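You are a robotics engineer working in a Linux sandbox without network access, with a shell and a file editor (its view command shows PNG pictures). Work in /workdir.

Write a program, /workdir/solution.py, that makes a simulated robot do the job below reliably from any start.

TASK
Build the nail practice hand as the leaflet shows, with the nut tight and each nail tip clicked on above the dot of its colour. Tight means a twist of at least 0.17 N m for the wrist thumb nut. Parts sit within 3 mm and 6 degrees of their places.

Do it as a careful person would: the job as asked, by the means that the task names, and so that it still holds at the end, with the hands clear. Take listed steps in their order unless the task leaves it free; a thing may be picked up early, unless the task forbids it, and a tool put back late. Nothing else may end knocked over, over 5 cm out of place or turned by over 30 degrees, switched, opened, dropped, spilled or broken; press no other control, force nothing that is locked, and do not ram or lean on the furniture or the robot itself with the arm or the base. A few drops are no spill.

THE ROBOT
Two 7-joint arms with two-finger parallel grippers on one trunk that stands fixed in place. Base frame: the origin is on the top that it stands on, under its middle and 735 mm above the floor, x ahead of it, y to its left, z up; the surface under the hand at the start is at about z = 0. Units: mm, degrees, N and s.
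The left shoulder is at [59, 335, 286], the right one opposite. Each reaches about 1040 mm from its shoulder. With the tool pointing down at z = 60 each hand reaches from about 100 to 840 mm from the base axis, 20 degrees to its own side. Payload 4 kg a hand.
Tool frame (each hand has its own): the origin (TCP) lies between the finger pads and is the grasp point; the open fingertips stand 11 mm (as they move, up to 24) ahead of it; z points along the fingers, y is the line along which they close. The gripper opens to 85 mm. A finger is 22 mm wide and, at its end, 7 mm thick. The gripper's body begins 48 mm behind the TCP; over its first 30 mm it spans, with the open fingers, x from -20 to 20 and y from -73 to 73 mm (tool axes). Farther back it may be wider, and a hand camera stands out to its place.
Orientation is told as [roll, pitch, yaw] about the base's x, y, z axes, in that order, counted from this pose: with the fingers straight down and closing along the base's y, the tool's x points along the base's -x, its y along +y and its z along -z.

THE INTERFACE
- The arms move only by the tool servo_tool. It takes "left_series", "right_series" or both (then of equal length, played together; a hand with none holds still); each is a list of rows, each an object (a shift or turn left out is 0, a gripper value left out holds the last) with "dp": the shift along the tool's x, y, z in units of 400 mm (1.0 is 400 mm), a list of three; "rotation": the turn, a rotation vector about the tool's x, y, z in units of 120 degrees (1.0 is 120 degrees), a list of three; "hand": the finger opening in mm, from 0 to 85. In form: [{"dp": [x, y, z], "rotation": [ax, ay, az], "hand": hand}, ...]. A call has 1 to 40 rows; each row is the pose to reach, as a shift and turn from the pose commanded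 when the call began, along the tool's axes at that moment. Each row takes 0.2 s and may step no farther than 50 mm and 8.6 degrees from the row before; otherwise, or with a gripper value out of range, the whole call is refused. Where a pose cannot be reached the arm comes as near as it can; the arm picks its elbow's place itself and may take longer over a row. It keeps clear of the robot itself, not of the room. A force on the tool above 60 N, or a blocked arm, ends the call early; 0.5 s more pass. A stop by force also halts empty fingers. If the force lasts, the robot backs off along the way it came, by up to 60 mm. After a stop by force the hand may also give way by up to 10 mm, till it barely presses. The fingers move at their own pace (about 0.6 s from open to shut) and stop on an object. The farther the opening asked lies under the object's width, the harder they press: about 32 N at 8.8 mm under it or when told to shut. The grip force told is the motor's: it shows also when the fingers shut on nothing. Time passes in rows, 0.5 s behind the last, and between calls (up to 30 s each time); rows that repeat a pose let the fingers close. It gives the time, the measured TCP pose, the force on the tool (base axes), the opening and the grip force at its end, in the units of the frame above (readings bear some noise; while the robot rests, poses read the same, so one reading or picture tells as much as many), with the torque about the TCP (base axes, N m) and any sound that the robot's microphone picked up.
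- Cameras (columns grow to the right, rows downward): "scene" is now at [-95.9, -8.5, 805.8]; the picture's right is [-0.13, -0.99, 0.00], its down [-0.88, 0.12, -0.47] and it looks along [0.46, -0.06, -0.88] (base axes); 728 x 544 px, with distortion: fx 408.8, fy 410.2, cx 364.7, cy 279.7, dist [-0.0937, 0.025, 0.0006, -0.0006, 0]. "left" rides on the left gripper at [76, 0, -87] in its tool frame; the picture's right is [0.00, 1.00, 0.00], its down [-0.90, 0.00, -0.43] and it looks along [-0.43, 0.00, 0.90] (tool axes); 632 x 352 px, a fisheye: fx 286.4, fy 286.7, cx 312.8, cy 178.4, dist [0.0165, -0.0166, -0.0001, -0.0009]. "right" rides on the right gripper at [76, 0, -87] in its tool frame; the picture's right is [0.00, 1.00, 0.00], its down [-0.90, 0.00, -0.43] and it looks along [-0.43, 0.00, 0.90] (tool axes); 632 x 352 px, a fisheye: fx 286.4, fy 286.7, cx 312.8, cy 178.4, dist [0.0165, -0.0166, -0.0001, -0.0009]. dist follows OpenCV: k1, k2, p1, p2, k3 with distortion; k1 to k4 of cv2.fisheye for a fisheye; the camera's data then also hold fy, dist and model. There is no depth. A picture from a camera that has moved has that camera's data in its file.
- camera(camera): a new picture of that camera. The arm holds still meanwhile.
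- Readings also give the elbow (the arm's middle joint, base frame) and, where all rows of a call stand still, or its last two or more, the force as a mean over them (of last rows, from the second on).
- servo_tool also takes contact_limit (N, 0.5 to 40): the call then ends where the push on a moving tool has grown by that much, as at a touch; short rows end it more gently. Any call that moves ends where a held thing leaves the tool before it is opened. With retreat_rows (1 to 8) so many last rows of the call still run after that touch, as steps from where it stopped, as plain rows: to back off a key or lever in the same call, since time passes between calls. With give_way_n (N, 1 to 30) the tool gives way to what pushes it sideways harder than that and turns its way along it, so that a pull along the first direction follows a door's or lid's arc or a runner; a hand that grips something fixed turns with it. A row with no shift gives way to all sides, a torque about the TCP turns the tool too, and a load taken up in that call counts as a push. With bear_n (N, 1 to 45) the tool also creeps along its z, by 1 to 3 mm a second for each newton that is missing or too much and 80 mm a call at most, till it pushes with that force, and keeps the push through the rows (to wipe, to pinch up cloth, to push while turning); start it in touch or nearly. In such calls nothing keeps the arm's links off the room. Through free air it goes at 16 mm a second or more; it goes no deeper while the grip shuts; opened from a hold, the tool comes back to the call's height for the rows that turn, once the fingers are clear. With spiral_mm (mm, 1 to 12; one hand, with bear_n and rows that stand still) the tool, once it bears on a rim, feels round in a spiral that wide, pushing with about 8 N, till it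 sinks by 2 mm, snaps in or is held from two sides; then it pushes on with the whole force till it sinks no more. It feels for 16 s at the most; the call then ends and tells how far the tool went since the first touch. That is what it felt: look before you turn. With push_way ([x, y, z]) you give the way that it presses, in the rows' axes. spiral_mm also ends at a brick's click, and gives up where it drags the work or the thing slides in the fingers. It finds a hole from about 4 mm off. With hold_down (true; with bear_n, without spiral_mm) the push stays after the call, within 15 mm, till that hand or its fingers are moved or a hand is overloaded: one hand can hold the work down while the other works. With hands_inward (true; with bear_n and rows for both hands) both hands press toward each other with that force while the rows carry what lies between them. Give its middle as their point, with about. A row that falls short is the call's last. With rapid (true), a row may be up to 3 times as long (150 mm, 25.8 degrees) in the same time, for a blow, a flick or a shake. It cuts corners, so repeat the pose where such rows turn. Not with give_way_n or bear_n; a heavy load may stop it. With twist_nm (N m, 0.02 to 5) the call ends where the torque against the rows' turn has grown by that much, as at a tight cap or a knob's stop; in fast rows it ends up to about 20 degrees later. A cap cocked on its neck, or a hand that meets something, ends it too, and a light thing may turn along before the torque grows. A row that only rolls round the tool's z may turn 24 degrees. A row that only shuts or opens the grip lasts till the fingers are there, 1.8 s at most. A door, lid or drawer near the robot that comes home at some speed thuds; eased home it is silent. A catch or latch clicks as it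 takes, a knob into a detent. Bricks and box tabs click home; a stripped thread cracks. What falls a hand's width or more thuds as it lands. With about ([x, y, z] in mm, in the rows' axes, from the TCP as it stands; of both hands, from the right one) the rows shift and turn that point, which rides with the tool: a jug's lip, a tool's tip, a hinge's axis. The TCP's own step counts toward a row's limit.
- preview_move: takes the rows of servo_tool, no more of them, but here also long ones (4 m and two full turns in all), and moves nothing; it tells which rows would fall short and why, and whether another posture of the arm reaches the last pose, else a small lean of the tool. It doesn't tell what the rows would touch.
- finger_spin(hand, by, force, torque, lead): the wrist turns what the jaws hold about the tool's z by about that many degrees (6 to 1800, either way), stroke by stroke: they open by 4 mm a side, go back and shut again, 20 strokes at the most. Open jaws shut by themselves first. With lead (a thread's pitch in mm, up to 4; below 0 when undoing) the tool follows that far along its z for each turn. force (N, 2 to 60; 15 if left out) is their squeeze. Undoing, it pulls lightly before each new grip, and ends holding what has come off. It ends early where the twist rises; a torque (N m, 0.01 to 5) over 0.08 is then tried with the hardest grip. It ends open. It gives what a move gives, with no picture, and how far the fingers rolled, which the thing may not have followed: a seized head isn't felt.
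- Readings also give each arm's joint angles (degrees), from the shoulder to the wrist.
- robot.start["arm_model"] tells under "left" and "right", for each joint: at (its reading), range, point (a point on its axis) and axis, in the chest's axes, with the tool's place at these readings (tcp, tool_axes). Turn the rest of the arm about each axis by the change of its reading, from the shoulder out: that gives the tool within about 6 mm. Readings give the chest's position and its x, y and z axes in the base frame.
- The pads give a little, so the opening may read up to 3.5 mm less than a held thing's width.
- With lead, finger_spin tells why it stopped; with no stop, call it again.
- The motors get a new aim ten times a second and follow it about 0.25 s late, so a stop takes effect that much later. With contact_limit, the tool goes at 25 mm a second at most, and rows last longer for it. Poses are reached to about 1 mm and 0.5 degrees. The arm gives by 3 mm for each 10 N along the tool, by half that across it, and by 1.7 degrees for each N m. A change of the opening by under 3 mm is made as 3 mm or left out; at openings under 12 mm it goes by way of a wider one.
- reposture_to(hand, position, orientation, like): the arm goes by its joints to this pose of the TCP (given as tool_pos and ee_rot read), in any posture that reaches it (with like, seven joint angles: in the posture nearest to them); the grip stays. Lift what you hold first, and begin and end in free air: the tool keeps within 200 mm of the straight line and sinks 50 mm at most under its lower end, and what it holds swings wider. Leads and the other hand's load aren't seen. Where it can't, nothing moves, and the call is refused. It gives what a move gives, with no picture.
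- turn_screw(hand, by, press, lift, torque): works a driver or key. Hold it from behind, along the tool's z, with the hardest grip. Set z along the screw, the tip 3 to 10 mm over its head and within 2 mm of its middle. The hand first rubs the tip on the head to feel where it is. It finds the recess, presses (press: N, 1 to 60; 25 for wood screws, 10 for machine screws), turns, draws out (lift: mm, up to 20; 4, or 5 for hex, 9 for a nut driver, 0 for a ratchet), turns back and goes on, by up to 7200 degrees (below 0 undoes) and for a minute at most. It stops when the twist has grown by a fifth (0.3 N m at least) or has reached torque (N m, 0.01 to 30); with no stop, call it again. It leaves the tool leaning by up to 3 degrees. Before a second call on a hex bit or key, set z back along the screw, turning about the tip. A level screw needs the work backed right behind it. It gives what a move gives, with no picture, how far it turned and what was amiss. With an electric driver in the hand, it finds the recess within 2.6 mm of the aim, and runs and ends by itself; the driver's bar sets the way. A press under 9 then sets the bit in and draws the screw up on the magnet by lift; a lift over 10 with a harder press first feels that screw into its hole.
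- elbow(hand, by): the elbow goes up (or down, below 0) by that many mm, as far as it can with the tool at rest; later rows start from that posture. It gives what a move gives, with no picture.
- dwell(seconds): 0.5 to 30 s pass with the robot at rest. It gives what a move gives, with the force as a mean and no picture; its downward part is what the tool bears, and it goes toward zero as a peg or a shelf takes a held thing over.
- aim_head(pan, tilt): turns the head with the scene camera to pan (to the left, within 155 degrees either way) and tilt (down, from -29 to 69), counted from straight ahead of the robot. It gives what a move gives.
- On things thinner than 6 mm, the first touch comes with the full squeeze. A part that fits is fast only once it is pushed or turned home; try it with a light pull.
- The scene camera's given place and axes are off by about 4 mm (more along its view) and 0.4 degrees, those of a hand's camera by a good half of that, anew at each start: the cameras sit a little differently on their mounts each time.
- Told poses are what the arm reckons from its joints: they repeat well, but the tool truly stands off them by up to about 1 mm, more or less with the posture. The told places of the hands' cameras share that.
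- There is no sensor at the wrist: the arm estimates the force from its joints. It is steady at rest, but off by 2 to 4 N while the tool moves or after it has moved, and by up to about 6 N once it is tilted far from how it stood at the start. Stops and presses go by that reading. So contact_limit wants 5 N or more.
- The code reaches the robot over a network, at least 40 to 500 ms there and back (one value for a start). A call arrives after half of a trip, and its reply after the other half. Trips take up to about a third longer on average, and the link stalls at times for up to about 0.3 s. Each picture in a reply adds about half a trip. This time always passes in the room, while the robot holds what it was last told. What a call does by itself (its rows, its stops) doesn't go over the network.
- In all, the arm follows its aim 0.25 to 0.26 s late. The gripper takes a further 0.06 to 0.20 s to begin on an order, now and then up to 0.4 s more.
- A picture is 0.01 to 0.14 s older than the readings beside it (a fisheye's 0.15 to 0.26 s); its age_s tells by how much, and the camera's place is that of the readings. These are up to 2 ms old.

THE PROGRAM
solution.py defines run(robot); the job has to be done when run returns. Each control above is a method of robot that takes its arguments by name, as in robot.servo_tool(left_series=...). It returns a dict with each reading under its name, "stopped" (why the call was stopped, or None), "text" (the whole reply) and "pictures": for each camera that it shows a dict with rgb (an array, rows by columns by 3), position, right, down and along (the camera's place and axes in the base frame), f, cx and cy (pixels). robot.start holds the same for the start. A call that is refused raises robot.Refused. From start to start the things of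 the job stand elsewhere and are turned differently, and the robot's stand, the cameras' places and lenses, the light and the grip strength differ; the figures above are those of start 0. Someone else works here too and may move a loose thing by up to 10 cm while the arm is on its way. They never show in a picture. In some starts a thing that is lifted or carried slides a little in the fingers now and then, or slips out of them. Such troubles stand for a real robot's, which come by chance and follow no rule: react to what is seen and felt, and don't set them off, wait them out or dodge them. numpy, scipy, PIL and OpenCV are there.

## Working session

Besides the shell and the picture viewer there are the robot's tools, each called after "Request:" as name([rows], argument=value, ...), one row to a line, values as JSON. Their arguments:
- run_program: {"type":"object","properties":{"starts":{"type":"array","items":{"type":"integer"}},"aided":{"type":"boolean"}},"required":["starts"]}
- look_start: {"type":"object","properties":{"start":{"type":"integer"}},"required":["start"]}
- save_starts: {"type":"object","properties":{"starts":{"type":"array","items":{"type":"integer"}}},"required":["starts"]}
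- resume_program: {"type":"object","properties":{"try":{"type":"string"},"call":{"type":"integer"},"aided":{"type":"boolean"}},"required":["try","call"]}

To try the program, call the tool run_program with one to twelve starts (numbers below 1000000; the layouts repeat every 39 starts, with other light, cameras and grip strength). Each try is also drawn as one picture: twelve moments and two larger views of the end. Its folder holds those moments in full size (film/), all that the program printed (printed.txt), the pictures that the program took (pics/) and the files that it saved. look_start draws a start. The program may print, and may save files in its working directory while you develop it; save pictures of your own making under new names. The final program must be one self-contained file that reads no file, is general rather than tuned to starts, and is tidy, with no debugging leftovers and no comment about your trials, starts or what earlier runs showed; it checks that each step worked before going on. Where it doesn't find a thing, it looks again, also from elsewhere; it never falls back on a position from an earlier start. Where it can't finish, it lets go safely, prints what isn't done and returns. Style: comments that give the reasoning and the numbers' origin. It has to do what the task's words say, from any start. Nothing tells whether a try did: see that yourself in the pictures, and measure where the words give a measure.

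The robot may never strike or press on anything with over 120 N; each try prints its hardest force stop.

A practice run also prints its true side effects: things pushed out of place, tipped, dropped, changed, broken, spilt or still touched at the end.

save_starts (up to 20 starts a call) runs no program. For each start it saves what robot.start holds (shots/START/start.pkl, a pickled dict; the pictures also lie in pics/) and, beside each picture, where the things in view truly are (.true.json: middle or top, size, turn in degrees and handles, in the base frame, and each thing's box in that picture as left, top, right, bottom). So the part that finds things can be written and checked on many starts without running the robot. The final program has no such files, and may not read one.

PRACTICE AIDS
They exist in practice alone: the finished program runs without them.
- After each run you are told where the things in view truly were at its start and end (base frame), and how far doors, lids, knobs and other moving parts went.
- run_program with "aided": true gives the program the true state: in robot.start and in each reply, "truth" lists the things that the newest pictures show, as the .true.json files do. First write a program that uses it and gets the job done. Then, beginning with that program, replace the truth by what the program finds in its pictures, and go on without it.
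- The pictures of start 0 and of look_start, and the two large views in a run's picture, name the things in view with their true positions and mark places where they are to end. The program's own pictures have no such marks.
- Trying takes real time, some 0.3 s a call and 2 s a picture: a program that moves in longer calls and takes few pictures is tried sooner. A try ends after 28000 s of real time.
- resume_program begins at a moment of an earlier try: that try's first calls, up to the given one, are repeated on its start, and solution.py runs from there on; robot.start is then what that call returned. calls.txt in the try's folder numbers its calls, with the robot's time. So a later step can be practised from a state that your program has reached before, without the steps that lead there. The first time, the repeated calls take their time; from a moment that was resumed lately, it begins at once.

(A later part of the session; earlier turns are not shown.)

View /workdir/tmp/a.png

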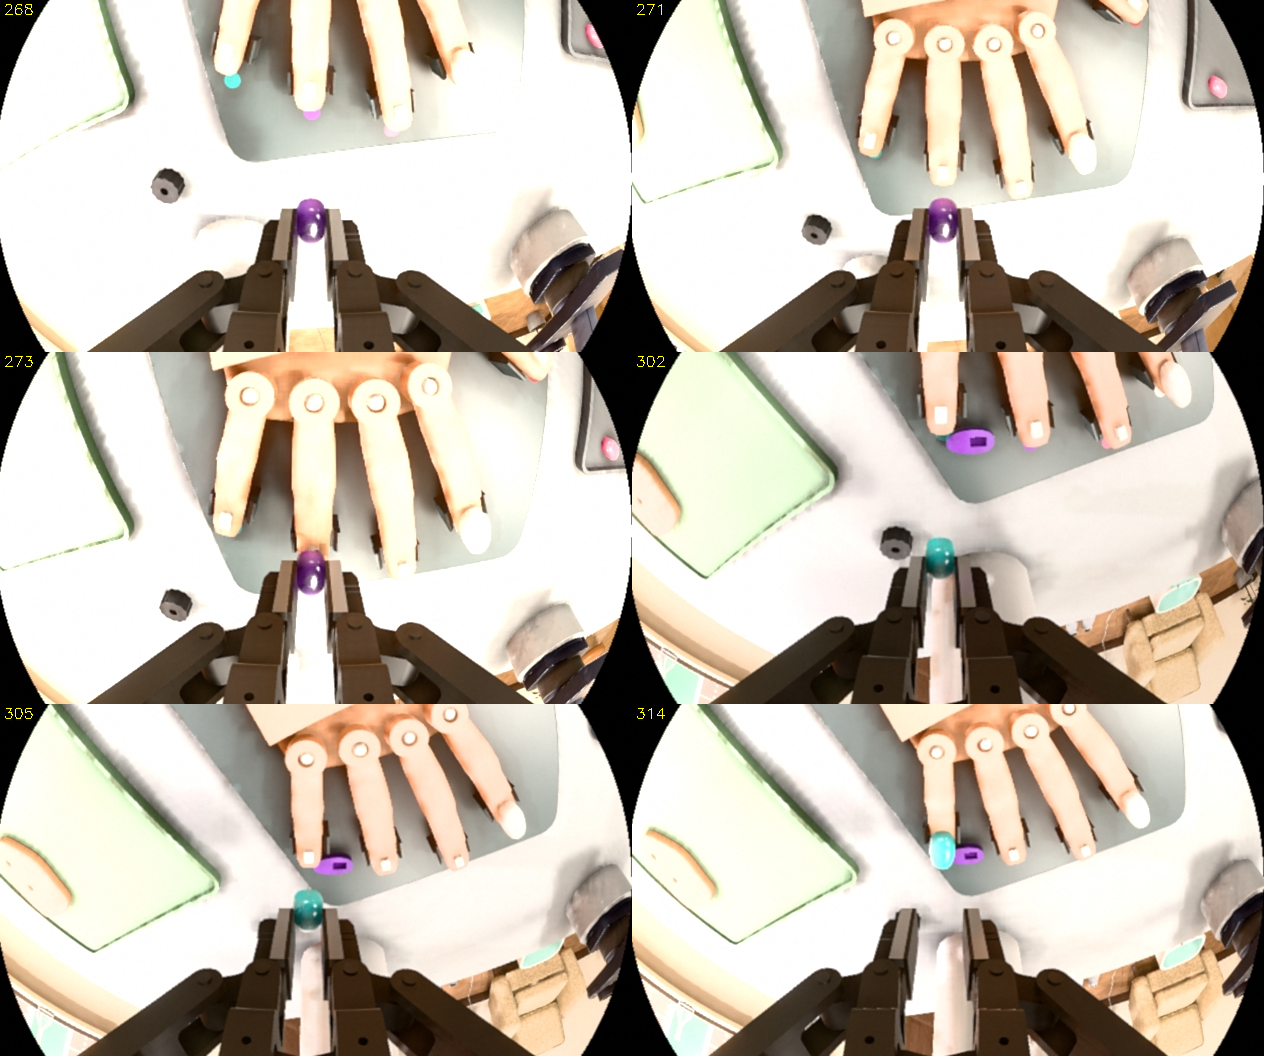

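```bash
cd /workdir/dev; cat shapefit.py | head -60; cat sf3.py
```

```text
from avg import *
np.set_printoptions(precision=2,suppress=True,linewidth=170)
SKIN=(1.07,-.43,-.43);HOLE=(-.3,-.1,0);PEG=(-.4,0,.7);DARK=(-.1,-.3,-.1)
NT={'red':(.6,-.3,-.3),'pink':(.8,-.7,-.1),'purple':(.2,-.7,.5),'teal':(-.7,.4,.3),'white':(.2,.2,.1)}
def section(y,w,h,q): return [(s*w*a,y,h*b) for s in(1,-1) for a,b in((q['w0'],0),(1,q['b1']),(q['a2'],.85),(q['a3'],1))]
def finger(q,L,W):
    r=L/2-q['ring'];k=W/2;t=-L/2+q['tip']
    y1=r-q['k1']-q['k1L']*(L-89);y2=r-q['k2']-q['k2L']*(L-89)
    return [(prism(circle(0,r,0,q['R']),0,q['hr']),SKIN,1),
      (section(r-6,q['wn']+q['wnW']*(W-18),q['hn'],q)+section(y1,k*q['w1'],q['h1'],q)+section(y2,k*q['w2'],q['h2'],q),SKIN,1),
      (section(y2,k*q['w2'],q['hb'],q)+section(t+7,k*q['w3'],q['hb'],q)+section(t+2,k*q['w4'],q['h4'],q)+section(t,k*q['w5'],q['h5'],q),SKIN,1),
      (circle(0,r,q['hr'],q['hole']),HOLE,2),(prism(oblong(0,-L/2+q['ty'],q['tw'],q['tl']),q['hb'],q['th']),PEG,2)]
QF=dict(ring=8.5,R=8.4,hr=12,hole=3.5,tip=0,k1=21,k1L=0,k2=37,k2L=.9,wn=7,wnW=.1,hn=12,w1=1,h1=16,w2=.93,h2=15.5,hb=11.5,w3=.85,w4=.7,h4=10,w5=.35,h5=8,w0=.9,b1=.5,a2=.8,a3=.45,ty=12,tw=5,tl=8,th=14.5)
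YS=[12,11.3,9.5,6,1,-4,-8,-10.5,-12]
def nail(q,c):
    o=np.array([(s*q[f'w{i}'],y*q['len']/24) for i,y in enumerate(YS) for s in(1,-1)])
    P=[np.c_[o*(q['s0'],q['s0']),0*o[:,0]]]
    for j,z in enumerate((q['z1'],q['z2'],8)): P.append(np.c_[o*((1,1),(.8,.88),(q['sx'],q['sy']))[j]+(0,(0,q['o2'],q['o3'])[j]),z+(q['sl'] if j<2 else 0)*o[:,1]/12])
    return [(np.vstack(P),NT[c],1)]
QN=dict(len=24,s0=1,z1=4,z2=6.5,sx=.3,sy=.5,o2=0,o3=1,sl=0,**{f'w{i}':w for i,w in enumerate((2,3.8,5.3,6.5,7,6.6,5.2,3.6,1.2))})
OUT=np.array([(-14,59),(-22,58),(-30,51),(-34,42),(-39,29),(-46,0),(-48.5,-25),(-48.5,-41),(-45,-47),(-40,-50),(-20,-56),(7,-59),(30,-54.5),(36,-48),(43,-28),(49.5,-2),(48,9),(40,27),(30,43),(22,53),(10,59)],float)
def outl(q): return OUT*(1+np.array([q[f'r{i}'] for i in range(len(OUT))])/np.linalg.norm(OUT,axis=1))[:,None]
def palm(q):
    o=outl(q);blk=np.vstack([o[[19,20,0,1,2,3,4,5]],[(q['bx0'],q['by']),(q['bx'],q['by']),(q['bx'],q['by1'])]])
    return [(prism(o,0,q['hp']),SKIN,1),(prism(blk,0,q['hb']),SKIN,1)]+[(circle(q['hx']+dx,q['hy']+dy,q['hb'],q['hole']),HOLE,2) for dx,dy in((0,0),(q['dx'],q['dy']))]+[(np.vstack([prism(circle(q[f'px{i}'],q[f'py{i}'],0,q['pr'],16),q['hp'],q['ph']),circle(q[f'px{i}'],q[f'py{i}'],q['pt'],q['pr2'],8)]),PEG,1) for i in range(5)]
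QR={f'r{i}':0 for i in range(len(OUT))}
QP=dict(QR,hp=12,hb=24,bx0=-48.5,by=-26.3,bx=26.5,by1=47,hx=-8.7,hy=-7,dx=4,dy=40,hole=3.3,pr=2.8,ph=20,pt=23,pr2=1,**{f'p{a}{i}':v for i,p in enumerate([(37,0),(26.5,-45),(5.5,-49),(-16,-45),(-38,-39)]) for a,v in zip('xy',p)})
def back(q):
    o=outl(q);return [(np.vstack([prism(o,0,q['hw']),prism(o*q['top'],q['hb'],q['hb'])]),SKIN,1)]+[(circle(q['hx']+dx,q['hy']+dy,q['hb'],q['hole']),HOLE,2) for dx,dy in((0,0),(q['dx'],q['dy']))]
QB=dict(QR,hw=8,top=.97,hb=11,hx=-8.7,hy=-7,dx=4,dy=40,hole=3.3)
def nut(q): return [(prism(circle(0,0,0,q['R']),0,q['h']),DARK,1),(circle(0,0,q['h'],q['hole']),(-.3,-.3,-.3),2)]
QU=dict(R=12,h=14,hole=3.1)
def optimise(q0,groups,limit=230,iters=5,most=60,sd={}):
    keys=list(q0);x=np.array([q0[k] for k in keys],float);x0=x.copy();V=[]
    s0=np.array([sd.get(k,.15 if abs(q0[k])<=1.01 and k not in QR and k not in('tip','o2','o3','sl','pr2') else 2) for k in keys])
    for n,mk in groups:
        c=[a for a in A[n] if np.linalg.norm(a[2])<limit and a[2][2]>.6*np.linalg.norm(a[2])]
        V+=[[mk,a[3],a[4],a[4],a[0]] for a in c[::len(c)//most+1]]
    SP=np.array([1,1,.7,.1,.1,1.])
    for it in range(iters):
        q=dict(zip(keys,x));H=np.diag(s0**-2.);g=(x-x0)/s0**2;rr=[];cache={};used=0
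        for v in V:
            mk,p,T,cur,s=v
            if mk not in cache:
                raw=mk(q);cache[mk]=([np.array(r[0],float) for r in raw],[Solid(*r) for r in raw],[[np.array(r[0],float) for r in mk(dict(q,**{k:q[k]+.01}))] for k in keys])
            raw,S,pert=cache[mk]
            f=fit([p],S,T,SP,reach=2.5);v[3]=f
            if f.match<(.3 if it<2 else .5) or f.seen<.7 or np.linalg.norm(f.pose.p-T.p)>3: continue
            e=f.edges[0];eye=f.pose.into(p.camera.p);D=np.zeros((len(keys),len(e.points),3));used+=1
            for k in set(e.pieces):
                m=e.pieces==k;R=raw[k];rays=R-eye;ax=rays.mean(0)/np.linalg.norm(rays.mean(0));u=np.cross(ax,[1,.1,0]);u/=np.linalg.norm(u)
                a=cv2.convexHull(np.float32(1000*(rays@np.stack([u,np.cross(ax,u)],1))/(rays@ax)[:,None]),returnPoints=False)[:,0];b=np.roll(a,-1)
                d=R[b]-R[a];t=np.clip(np.einsum('nkc,kc->nk',e.points[m][:,None]-R[a],d)/((d*d).sum(1)+1e-9),0,1)
                j=np.linalg.norm(R[a]+t[...,None]*d-e.points[m][:,None],axis=2).argmin(1);t=t[np.arange(len(j)),j][:,None]
                dP=np.array([pp[k]-R for pp in pert]);D[:,m]=dP[:,a[j]]*(1-t)+dP[:,b[j]]*t
            r=e.misses(f.pose);G=np.stack([(e.misses(f.pose.shifted(.01*f.pose.R[:,i]))-r)/.01 for i in range(3)],1)
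            J=np.einsum('knc,nc->nk',D,G)/.01;Jp=np.stack([(e.misses(f.pose.nudged(.01*d))-r)/.01 for d in np.eye(6)],1)
            w=e.weights/(1+(r/.7)**2)**2;st=T.step_to(f.pose)
            Hp=(Jp.T*w)@Jp+np.diag(SP**-2);gp=(Jp.T*w)@r+st/SP**2;C=(J.T*w)@Jp
            H=H+(J.T*w)@J-C@np.linalg.solve(Hp,C.T);g=g+(J.T*w)@r-C@np.linalg.solve(Hp,gp);rr.append(np.median(np.abs(r)))
from shapefit import *
import shapefit
QN.update({'len': 24.1, 's0': 0.99, 'z1': 4.97, 'z2': 6.75, 'o2': 0.27, 'w0': 1.47, 'w1': 3.35, 'w2': 5.17, 'w3': 6.53, 'w4': 7.01, 'w5': 6.46, 'w6': 5.22, 'w7': 3.79, 'w8': 1.63})
for c in NT: NT[c]=OWN
q,V=optimise(QN,[(c+' nail tip',(lambda q,c=c:nail(q,c))) for c in('red','pink','purple','teal')],180,iters=4)
ims=[]
for c in NT:
    S=[Solid(*r) for r in nail(q,c)];out=[];o2=[]
    for s,tag,v,p,T in A[c+' nail tip']:
        if np.linalg.norm(v)>215 or v[2]<.8*np.linalg.norm(v): continue
        F=[fit([p],S,T*flat(0,0,0,flip),[2,2,1,.1,.1,5],reach=3) for flip in (0,180)];f=F[0]
        if f.seen<.9: continue
        out.append((F[1].scatter/f.scatter,s,round(np.linalg.norm(v)),round(np.degrees(np.arccos(v[2]/np.linalg.norm(v)))),f.scatter,f.match))
        o2.append((out[-1][0],label(crop(p,f.pose.p+[0,0,4],17,260,f.edges,f.pose),f'{s} {v.round()} {f.match:.2f}')))
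    out.sort();print(c,len(out),'ratio median',np.median([o[0] for o in out]).round(2),[tuple(round(float(x),2) for x in o) for o in out[:5]])
    o2.sort(key=lambda o:o[0])
    if c in('pink','teal','white'): ims+=[o[1] for o in o2[:6]]
sheet(ims,6,'../tmp/a.png')
L=load(RUNS[7]);sheet([L[0]['P']['rgb']]+[e['P']['rgb'] for e in L if 'teal' in e['tag']],2,'../tmp/b.png')
```

```bash
cd /workdir; ls; ls src dev; wc -l src/*.py
```

```text
__pycache__
build.sh
dev
pics
runs
shots
solution.py
src
start0
tmp
dev:
_a.py
avg.py
ba.py
ba2.py
cal.py
collect.py
data.py
geo.py
kin.py
leaf.py
lib.py
lib0.py
lib1.py
m1.py
m2.py
m3.py
m4.py
m5.py
restv.py
sf2.py
sf3.py
sf4.py
shapefit.py
t_scene.py
v1.py
v2.py
v3.py
wrap.py
x1.py
x2.py
xbase.py

src:
00_head.py
10_geometry.py
20_vision.py
25_parts.py
30_find.py
40_arm.py
50_cell.py
60_grips.py
   17 src/00_head.py
  101 src/10_geometry.py
  265 src/20_vision.py
  118 src/25_parts.py
  180 src/30_find.py
  269 src/40_arm.py
  141 src/50_cell.py
   76 src/60_grips.py
 1167 total
```

```bash
cd /workdir; cat src/00_head.py src/10_geometry.py src/20_vision.py
```

```text
"""Build the nail practice hand."""
import copy
import itertools
from dataclasses import dataclass, field, replace

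import cv2
import numpy as np
from scipy import ndimage
from scipy.optimize import least_squares
from scipy.spatial import ConvexHull
from scipy.spatial.transform import Rotation


class Trouble(Exception):
    """A step did not work; the caller may look again and retry."""


# --------------------------------------------------------------------------
# Geometry (mm and degrees throughout)
# --------------------------------------------------------------------------
UP = np.array([0.0, 0.0, 1.0])
FINGERS_DOWN = np.diag([-1.0, 1.0, -1.0])  # tool axes at orientation [0, 0, 0]


def wrap(angle):
    return (angle + 180.0) % 360.0 - 180.0


def toward(angle):
    """Level unit vector."""
    return np.array([np.cos(np.radians(angle)), np.sin(np.radians(angle)), 0.0])


def bearing(v):
    return np.degrees(np.arctan2(v[1], v[0]))


def turn_z(angle):
    c, s = toward(angle)[:2]
    return np.array([[c, -s, 0.0], [s, c, 0.0], [0.0, 0.0, 1.0]])


def turn_y(angle):
    c, s = toward(angle)[:2]
    return np.array([[c, 0.0, s], [0.0, 1.0, 0.0], [-s, 0.0, c]])


class Pose:
    """A rigid frame: origin p and axes R (as columns)."""

    def __init__(self, p, R):
        self.p, self.R = np.array(p, float), np.array(R, float)

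    def __mul__(self, other):
        return Pose(self.p + self.R @ other.p, self.R @ other.R)

    def inverse(self):
        return Pose(-self.R.T @ self.p, self.R.T)

    def out(self, points):
        """Points of this frame, told in the outer frame."""
        return np.asarray(points, float) @ self.R.T + self.p

    def into(self, points):
        return (np.asarray(points, float) - self.p) @ self.R

    def shifted(self, shift):
        return Pose(self.p + shift, self.R)

    def raised(self, height):
        return self.shifted(height * UP)

    def nudged(self, step):
        """Shifted by step[:3] and turned by step[3:] about its own origin, in outer axes."""
        return Pose(self.p + step[:3], Rotation.from_rotvec(step[3:], degrees=True).as_matrix() @ self.R)

    def step_to(self, other):
        return np.r_[other.p - self.p, Rotation.from_matrix(other.R @ self.R.T).as_rotvec(degrees=True)]

    @property
    def yaw(self):
        """Turn about the vertical, read off the y axis: that one stays level in a tool that leans."""
        return wrap(bearing(self.R[:, 1]) - 90.0)

    @property
    def tilt(self):
        return np.degrees(np.arccos(np.clip(self.R[2, 2], -1, 1)))


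def flat(x, y, z, yaw=0.0):
    """Pose of a thing that lies level."""
    return Pose((x, y, z), turn_z(yaw))


def tool_pose(p, heading, lean=0.0):
    """The tool with its camera on the side `heading`, pointing `lean` degrees out to that side.

    The line along which the jaws close always stays level.
    """
    return Pose(p, turn_z(heading + 180.0) @ turn_y(lean) @ FINGERS_DOWN)


def heading_and_lean(tool):
    return wrap(tool.yaw + 180.0), np.degrees(np.arctan2(tool.R[2, 0], -tool.R[2, 2]))


def box_distance(points, low, high):
    """Signed distance from an axis-parallel box, below zero inside."""
    d = np.maximum(np.asarray(low) - points, points - np.asarray(high))
    return np.linalg.norm(np.maximum(d, 0), axis=-1) + np.minimum(d.max(axis=-1), 0)


def post_distance(points, centre, radius, height):
    """Signed distance from an upright cylinder that stands on the table."""
    d = np.stack([np.linalg.norm(points[..., :2] - centre, axis=-1) - radius, points[..., 2] - height], -1)
    return np.linalg.norm(np.maximum(d, 0), axis=-1) + np.minimum(d.max(axis=-1), 0)




# --------------------------------------------------------------------------
# Seeing: pictures, and fitting a known shape to the edges in them
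# --------------------------------------------------------------------------
OWN = (0, 0, 0)  # as a tint: whatever tells the piece's own colour from its surroundings


class Solid:
    """A convex piece of a thing, given by points; a flat one is a mark on a face (a hole, a dot).

    `tint` holds the weights of red, green and blue whose sum rises on stepping into its outline;
    pieces of one tint merge into one outline. Without a tint it only hides what lies behind it.
    """

    def __init__(self, points, tint=None, weight=1.0):
        self.points, self.tint, self.weight = np.array(points, float), tint, weight
        self.planes = None
        if np.ptp(self.points[:, 2]) > 0:
            hull = ConvexHull(self.points)
            self.points, self.planes = self.points[hull.vertices], np.unique(hull.equations.round(6), axis=0)
        self.low, self.high = self.points.min(0), self.points.max(0)

    def distance(self, points):
        """Below zero inside; rather too small off the corners."""
        return (points @ self.planes[:, :3].T + self.planes[:, 3]).max(1)

    def rim(self, eye, spacing):
        """Points along the outline as seen from `eye`, and the outline's outward normals in space."""
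        rays = self.points - eye
        axis = rays.mean(0) / np.linalg.norm(rays.mean(0))
        across = np.cross(axis, np.eye(3)[np.argmin(np.abs(axis))])
        seen = (rays @ np.stack([across, np.cross(axis, across)], 1)) / (rays @ axis)[:, None]
        corners = self.points[cv2.convexHull(np.float32(1000 * seen), returnPoints=False)[:, 0]]
        sides = np.roll(corners, -1, 0) - corners
        normals = np.cross(sides, corners - eye)
        lengths = np.linalg.norm(normals, axis=1)
        normals /= lengths[:, None] + 1e-9
        normals *= np.sign(np.sum(normals * (corners - self.points.mean(0))))
        ends = np.cumsum(lengths) / np.linalg.norm(rays.mean(0))
        count = max(int(ends[-1] / spacing), 12)
        along = (np.arange(count) + 0.5) * ends[-1] / count
        k = np.searchsorted(ends, along)
        share = 1 - (ends[k] - along) / np.diff(ends, prepend=0)[k]
        return corners[k] + share[:, None] * sides[k], normals[k]

    def crossed(self, eye, points, behind=False, margin=0.0):
        """Whether it lies between the eye and each point; with `behind`, anywhere on that line of sight."""
        if self.planes is None:
            return np.zeros(len(points), bool)
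        height = self.planes[:, :3] @ eye + self.planes[:, 3] - margin
        slope = (points - eye) @ self.planes[:, :3].T
        cuts = -height / np.where(np.abs(slope) < 1e-9, 1e-9, slope)
        enters = np.where(slope < 0, cuts, 0).max(1)
        leaves = np.where(slope >= 0, cuts, np.inf).min(1)
        return (enters < leaves) & (behind | (enters < 1 - (1.0 + 2 * margin) / np.linalg.norm(points - eye, axis=1)))


def circle(x, y, z, radius, count=24):
    return np.array([(x, y, z) + radius * toward(angle) for angle in np.arange(count) * 360 / count])


def prism(outline, bottom, top):
    return np.array([(x, y, z) for x, y, *_ in outline for z in (bottom, top)])


def oblong(x, y, width, length, corner=0.0):
    """Outline of a rectangle with rounded corners."""
    arcs = np.array([toward(angle)[:2] for angle in range(9, 360, 18)])
    return (x, y) + corner * arcs + np.sign(arcs) * (width / 2 - corner, length / 2 - corner)


def jaw_solids(opening):
    """The jaws as the hand camera sees them, in the tool frame."""
    tip, inner = fingertip_reach(opening), opening / 2
    pad = [(x, inner + y, tip - z) for x in (-11, 11) for y, z in ((0, 0), (7.5, 0), (0, 39), (13, 39))]
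    link = [(x, y, z) for x in (-19, 19) for y, z in
            ((inner + 2, tip - 40), (inner + 30, tip - 48), (8, -85), (70, -85))]
    return [Solid(np.array(points) * (1, side, 1)) for points in (pad, link) for side in (1, -1)]


class Picture:
    """A picture with its camera. `blinds` are (pose, solids) of things known to block the view."""

    def __init__(self, data, mount=np.zeros(6), blinds=()):
        self.rgb, self.blinds = np.float32(data["rgb"]), list(blinds)
        self.focal, self.centre = np.array([data["f"], data["fy"]]), np.array([data["cx"], data["cy"]])
        self.bend, self.fisheye = np.array(data["dist"]), data["model"] == "fisheye"
        axes = Rotation.from_matrix(np.array([data["right"], data["down"], data["along"]]).T)
        self.told = Pose(data["position"], axes.as_matrix())
        self.remount(mount)

    def remount(self, mount):
        self.camera = self.told * flat(0, 0, 0).nudged(mount)

    def behind(self, blinds):
        """The same picture with more things in the way."""
        twin = copy.copy(self)
        twin.blinds = self.blinds + list(blinds)
        return twin

    def pixels(self, points):
        q = self.camera.into(points)
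        off_axis = np.hypot(q[..., 0], q[..., 1]) + 1e-9
        angle = np.minimum(np.arctan2(off_axis, q[..., 2]), 1.3)
        if self.fisheye:
            radius = angle * np.polyval(np.r_[self.bend[::-1], 1], angle ** 2)
        else:  # the tangential terms shift by under a pixel and are left out
            radius = np.tan(angle) * np.polyval(np.r_[self.bend[[4, 1, 0]], 1], np.minimum(np.tan(angle) ** 2, 2))
        return q[..., :2] * (radius / off_axis)[..., None] * self.focal + self.centre

    def colours(self, pixels):
        """Colours at a two-dimensional array of pixel places."""
        return cv2.remap(self.rgb, np.float32(pixels), None, cv2.INTER_LINEAR, borderMode=cv2.BORDER_REPLICATE)

    def frames(self, pixels, margin=3):
        inside = ((pixels > margin) & (pixels < np.array(self.rgb.shape[1::-1]) - 1 - margin)).all(-1)
        if self.fisheye:  # black beyond the lens's circle
            inside &= np.linalg.norm(pixels - self.centre, axis=-1) < 308 - margin
        return inside

    def shows(self, points, margin=1.5):
        clear = self.frames(self.pixels(points))
        for pose, solids in self.blinds:
            for solid in solids:
                clear &= ~solid.crossed(pose.into(self.camera.p), pose.into(points), margin=margin)
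        return clear

    def scale_at(self, point):
        """Millimetres a pixel."""
        return np.linalg.norm(point - self.camera.p) / self.focal[0]


class TopView:
    """A picture laid out on a level square: x along the columns, y along the rows."""

    def __init__(self, picture, centre, size, step):
        self.step, self.corner = step, np.array(centre, float) - (size / 2, size / 2, 0)
        count = int(size / step) + 1
        pixels = picture.pixels(self.place(np.stack(np.meshgrid(np.arange(count), np.arange(count)), -1)))
        self.rgb = picture.colours(pixels)
        coarse = np.arange(0, count + 5, 6)  # hidden parts are found on a coarser grid, to save time
        places = self.place(np.stack(np.meshgrid(coarse, coarse), -1))
        shown = picture.shows(places.reshape(-1, 3)).reshape(places.shape[:2])
        self.shown = np.kron(shown, np.ones((6, 6), bool))[3:count + 3, 3:count + 3] & picture.frames(pixels)

    def place(self, cells):
        cells = np.asarray(cells, float)
        return self.corner + self.step * np.concatenate([cells, 0 * cells[..., :1]], -1)

    def cell(self, points):
        return (np.asarray(points)[..., :2] - self.corner[:2]) / self.step

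    def blurred(self, image, width):
        return cv2.GaussianBlur(np.float32(image), (0, 0), width / self.step)


@dataclass
class Edges:
    """Points of a shape's outline and the edges found next to them in one picture."""
    picture: Picture
    points: np.ndarray  # in the shape's frame
    found: np.ndarray  # pixels
    normals: np.ndarray  # outward, in the picture
    weights: np.ndarray  # 0 where there is no edge
    pieces: np.ndarray  # which solid each point belongs to
    hidden: int  # how many more points are out of sight

    def misses(self, pose):
        return np.sum((self.picture.pixels(pose.out(self.points)) - self.found) * self.normals, 1)


def find_edges(picture, solids, pose, reach):
    """Look up to `reach` pixels to both sides of the outline for a step in each piece's tint."""
    eye, scale = pose.into(picture.camera.p), picture.scale_at(pose.p)
    points, outward, pieces = [], [], []
    for k, solid in enumerate(solids):
        if solid.tint is not None:
            rim, normals = solid.rim(eye, max(3 * scale, np.ptp(solid.points) / 25))
            free = np.ones(len(rim), bool)
            for other in solids:
                if other is not solid:
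                    merges = other.tint == solid.tint
                    free &= ~other.crossed(eye, rim + merges * scale * normals, behind=merges)
            points.append(rim[free])
            outward.append(normals[free])
            pieces += [k] * free.sum()
    points, outward, pieces = np.vstack(points), np.vstack(outward), np.array(pieces, int)
    shown = picture.shows(pose.out(points), margin=1.0 + scale)
    points, outward, pieces = points[shown], outward[shown], pieces[shown]
    if len(points) < 6:
        return None
    pixels = picture.pixels(pose.out(points))
    normals = picture.pixels(pose.out(points + 0.1 * outward)) - pixels
    normals /= np.linalg.norm(normals, axis=1, keepdims=True)
    offsets = np.arange(-round(reach) - 2, round(reach) + 2.1, 0.5)
    lines = pixels[:, None] + offsets[:, None] * normals[:, None]
    sideways = normals[:, None, ::-1] * (1, -1)
    colours = sum(picture.colours(lines + k * sideways) for k in (-1, 0, 1)) / 3
    tints = np.array([solids[k].tint for k in pieces], float)
    for k in set(pieces):
        if solids[k].tint == OWN:
            its = pieces == k
            inner = picture.pixels(pose.out((points[its] + solids[k].points.mean(0)) / 2))
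            contrast = np.median(picture.colours(inner[None])[0], 0) - colours[its, -3:].mean(1)
            contrast -= 0.94 * contrast.mean(1, keepdims=True)  # shade changes brightness more than hue
            tints[its] = contrast / (np.linalg.norm(contrast, axis=1, keepdims=True) + 0.5)
    fall = -2 * ndimage.gaussian_filter1d(np.einsum("nsc,nc->ns", colours, tints), 1.5, order=1, mode="nearest")
    peaks = (fall >= np.roll(fall, 1, 1)) & (fall > np.roll(fall, -1, 1)) & (np.abs(offsets) <= reach + 1)
    liking = np.where(peaks, fall, 0) * np.exp(-0.5 * (offsets / reach) ** 2)
    k, n = np.clip(liking.argmax(1), 1, len(offsets) - 2), np.arange(len(points))
    before, peak, after = fall[n, k - 1], fall[n, k], fall[n, k + 1]
    place = offsets[k] + 0.25 * (after - before) / np.maximum(2 * peak - before - after, 1e-3)
    # Tints are scaled so that grain makes steps of about 1 a pixel, and clear edges 5 or more.
    weights = np.clip((peak - 1.5) / 4, 0, 1) * peaks[n, k] * [solids[k].weight for k in pieces]
    return Edges(picture, points, pixels + place[:, None] * normals, normals, weights, pieces, int((~shown).sum()))


@dataclass
class Fit:
    pose: Pose
    match: float = 0.0  # share of the visible outline that lies on an edge, 0 to 1
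    seen: float = 0.0  # share of the outline that is visible
    scatter: float = 1.0  # of the edges about the outline, in pixels
    edges: list = field(default_factory=list)


def fit(pictures, solids, guess, spread, reach=4.0, axes=np.eye(3)):
    """Shift and turn a shape until its outline lies on the edges of the pictures.

    `spread` tells how far it may be from the guess (3 shifts and 3 turns, along `axes`);
    `reach` (mm) how far from the outline edges are looked for at first.
    """
    # Bright colours bleed outward by up to a pixel, so each tint's outline may also swell as a whole.
    tints = sorted({solid.tint for solid in solids if solid.tint is not None})
    spread = np.r_[np.maximum(spread, 1e-3), [0.25] * len(tints)]

    def moved(step):
        return guess.nudged(np.r_[axes @ step[:3], axes @ step[3:6]])

    step = np.zeros(len(spread))
    for share in (1.0, 1.0, 0.6, 0.3, 0.0, 0.0):
        reaches = [max(share * reach / picture.scale_at(guess.p), 2.0) for picture in pictures]
        sets = [find_edges(picture, solids, moved(step), r) for picture, r in zip(pictures, reaches)]
        sets = [edges for edges in sets if edges]
        if not sets:
            return Fit(guess)
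        weights = np.concatenate([edges.weights for edges in sets])
        pieces = [solids[k] for edges in sets for k in edges.pieces]
        swells = np.array([6 + tints.index(piece.tint) for piece in pieces])

        def misses(step):
            pose = moved(step)
            return np.concatenate([edges.misses(pose) for edges in sets]) + step[swells]

        miss = misses(step)
        slopes = np.stack([misses(step + 0.05 * e) - miss for e in np.eye(len(step))], 1) / 0.05
        for _ in range(3):  # Gauss-Newton; an edge far from the others' consensus counts less and less
            trust = weights / (1 + (miss / (0.5 * max(reaches))) ** 2) ** 2
            step = step - np.linalg.solve((slopes.T * trust) @ slopes + np.diag(spread ** -2.0),
                                          (slopes.T * trust) @ miss + step / spread ** 2)
            miss = misses(step)
    return Fit(moved(step), match=weights @ np.exp(-0.5 * miss ** 2) / sum(piece.weight for piece in pieces),
               seen=len(pieces) / (len(pieces) + sum(edges.hidden for edges in sets)),
               scatter=np.sqrt((weights @ np.minimum(miss ** 2, 0.5) + 0.5) / (weights.sum() + 1)), edges=sets)
```

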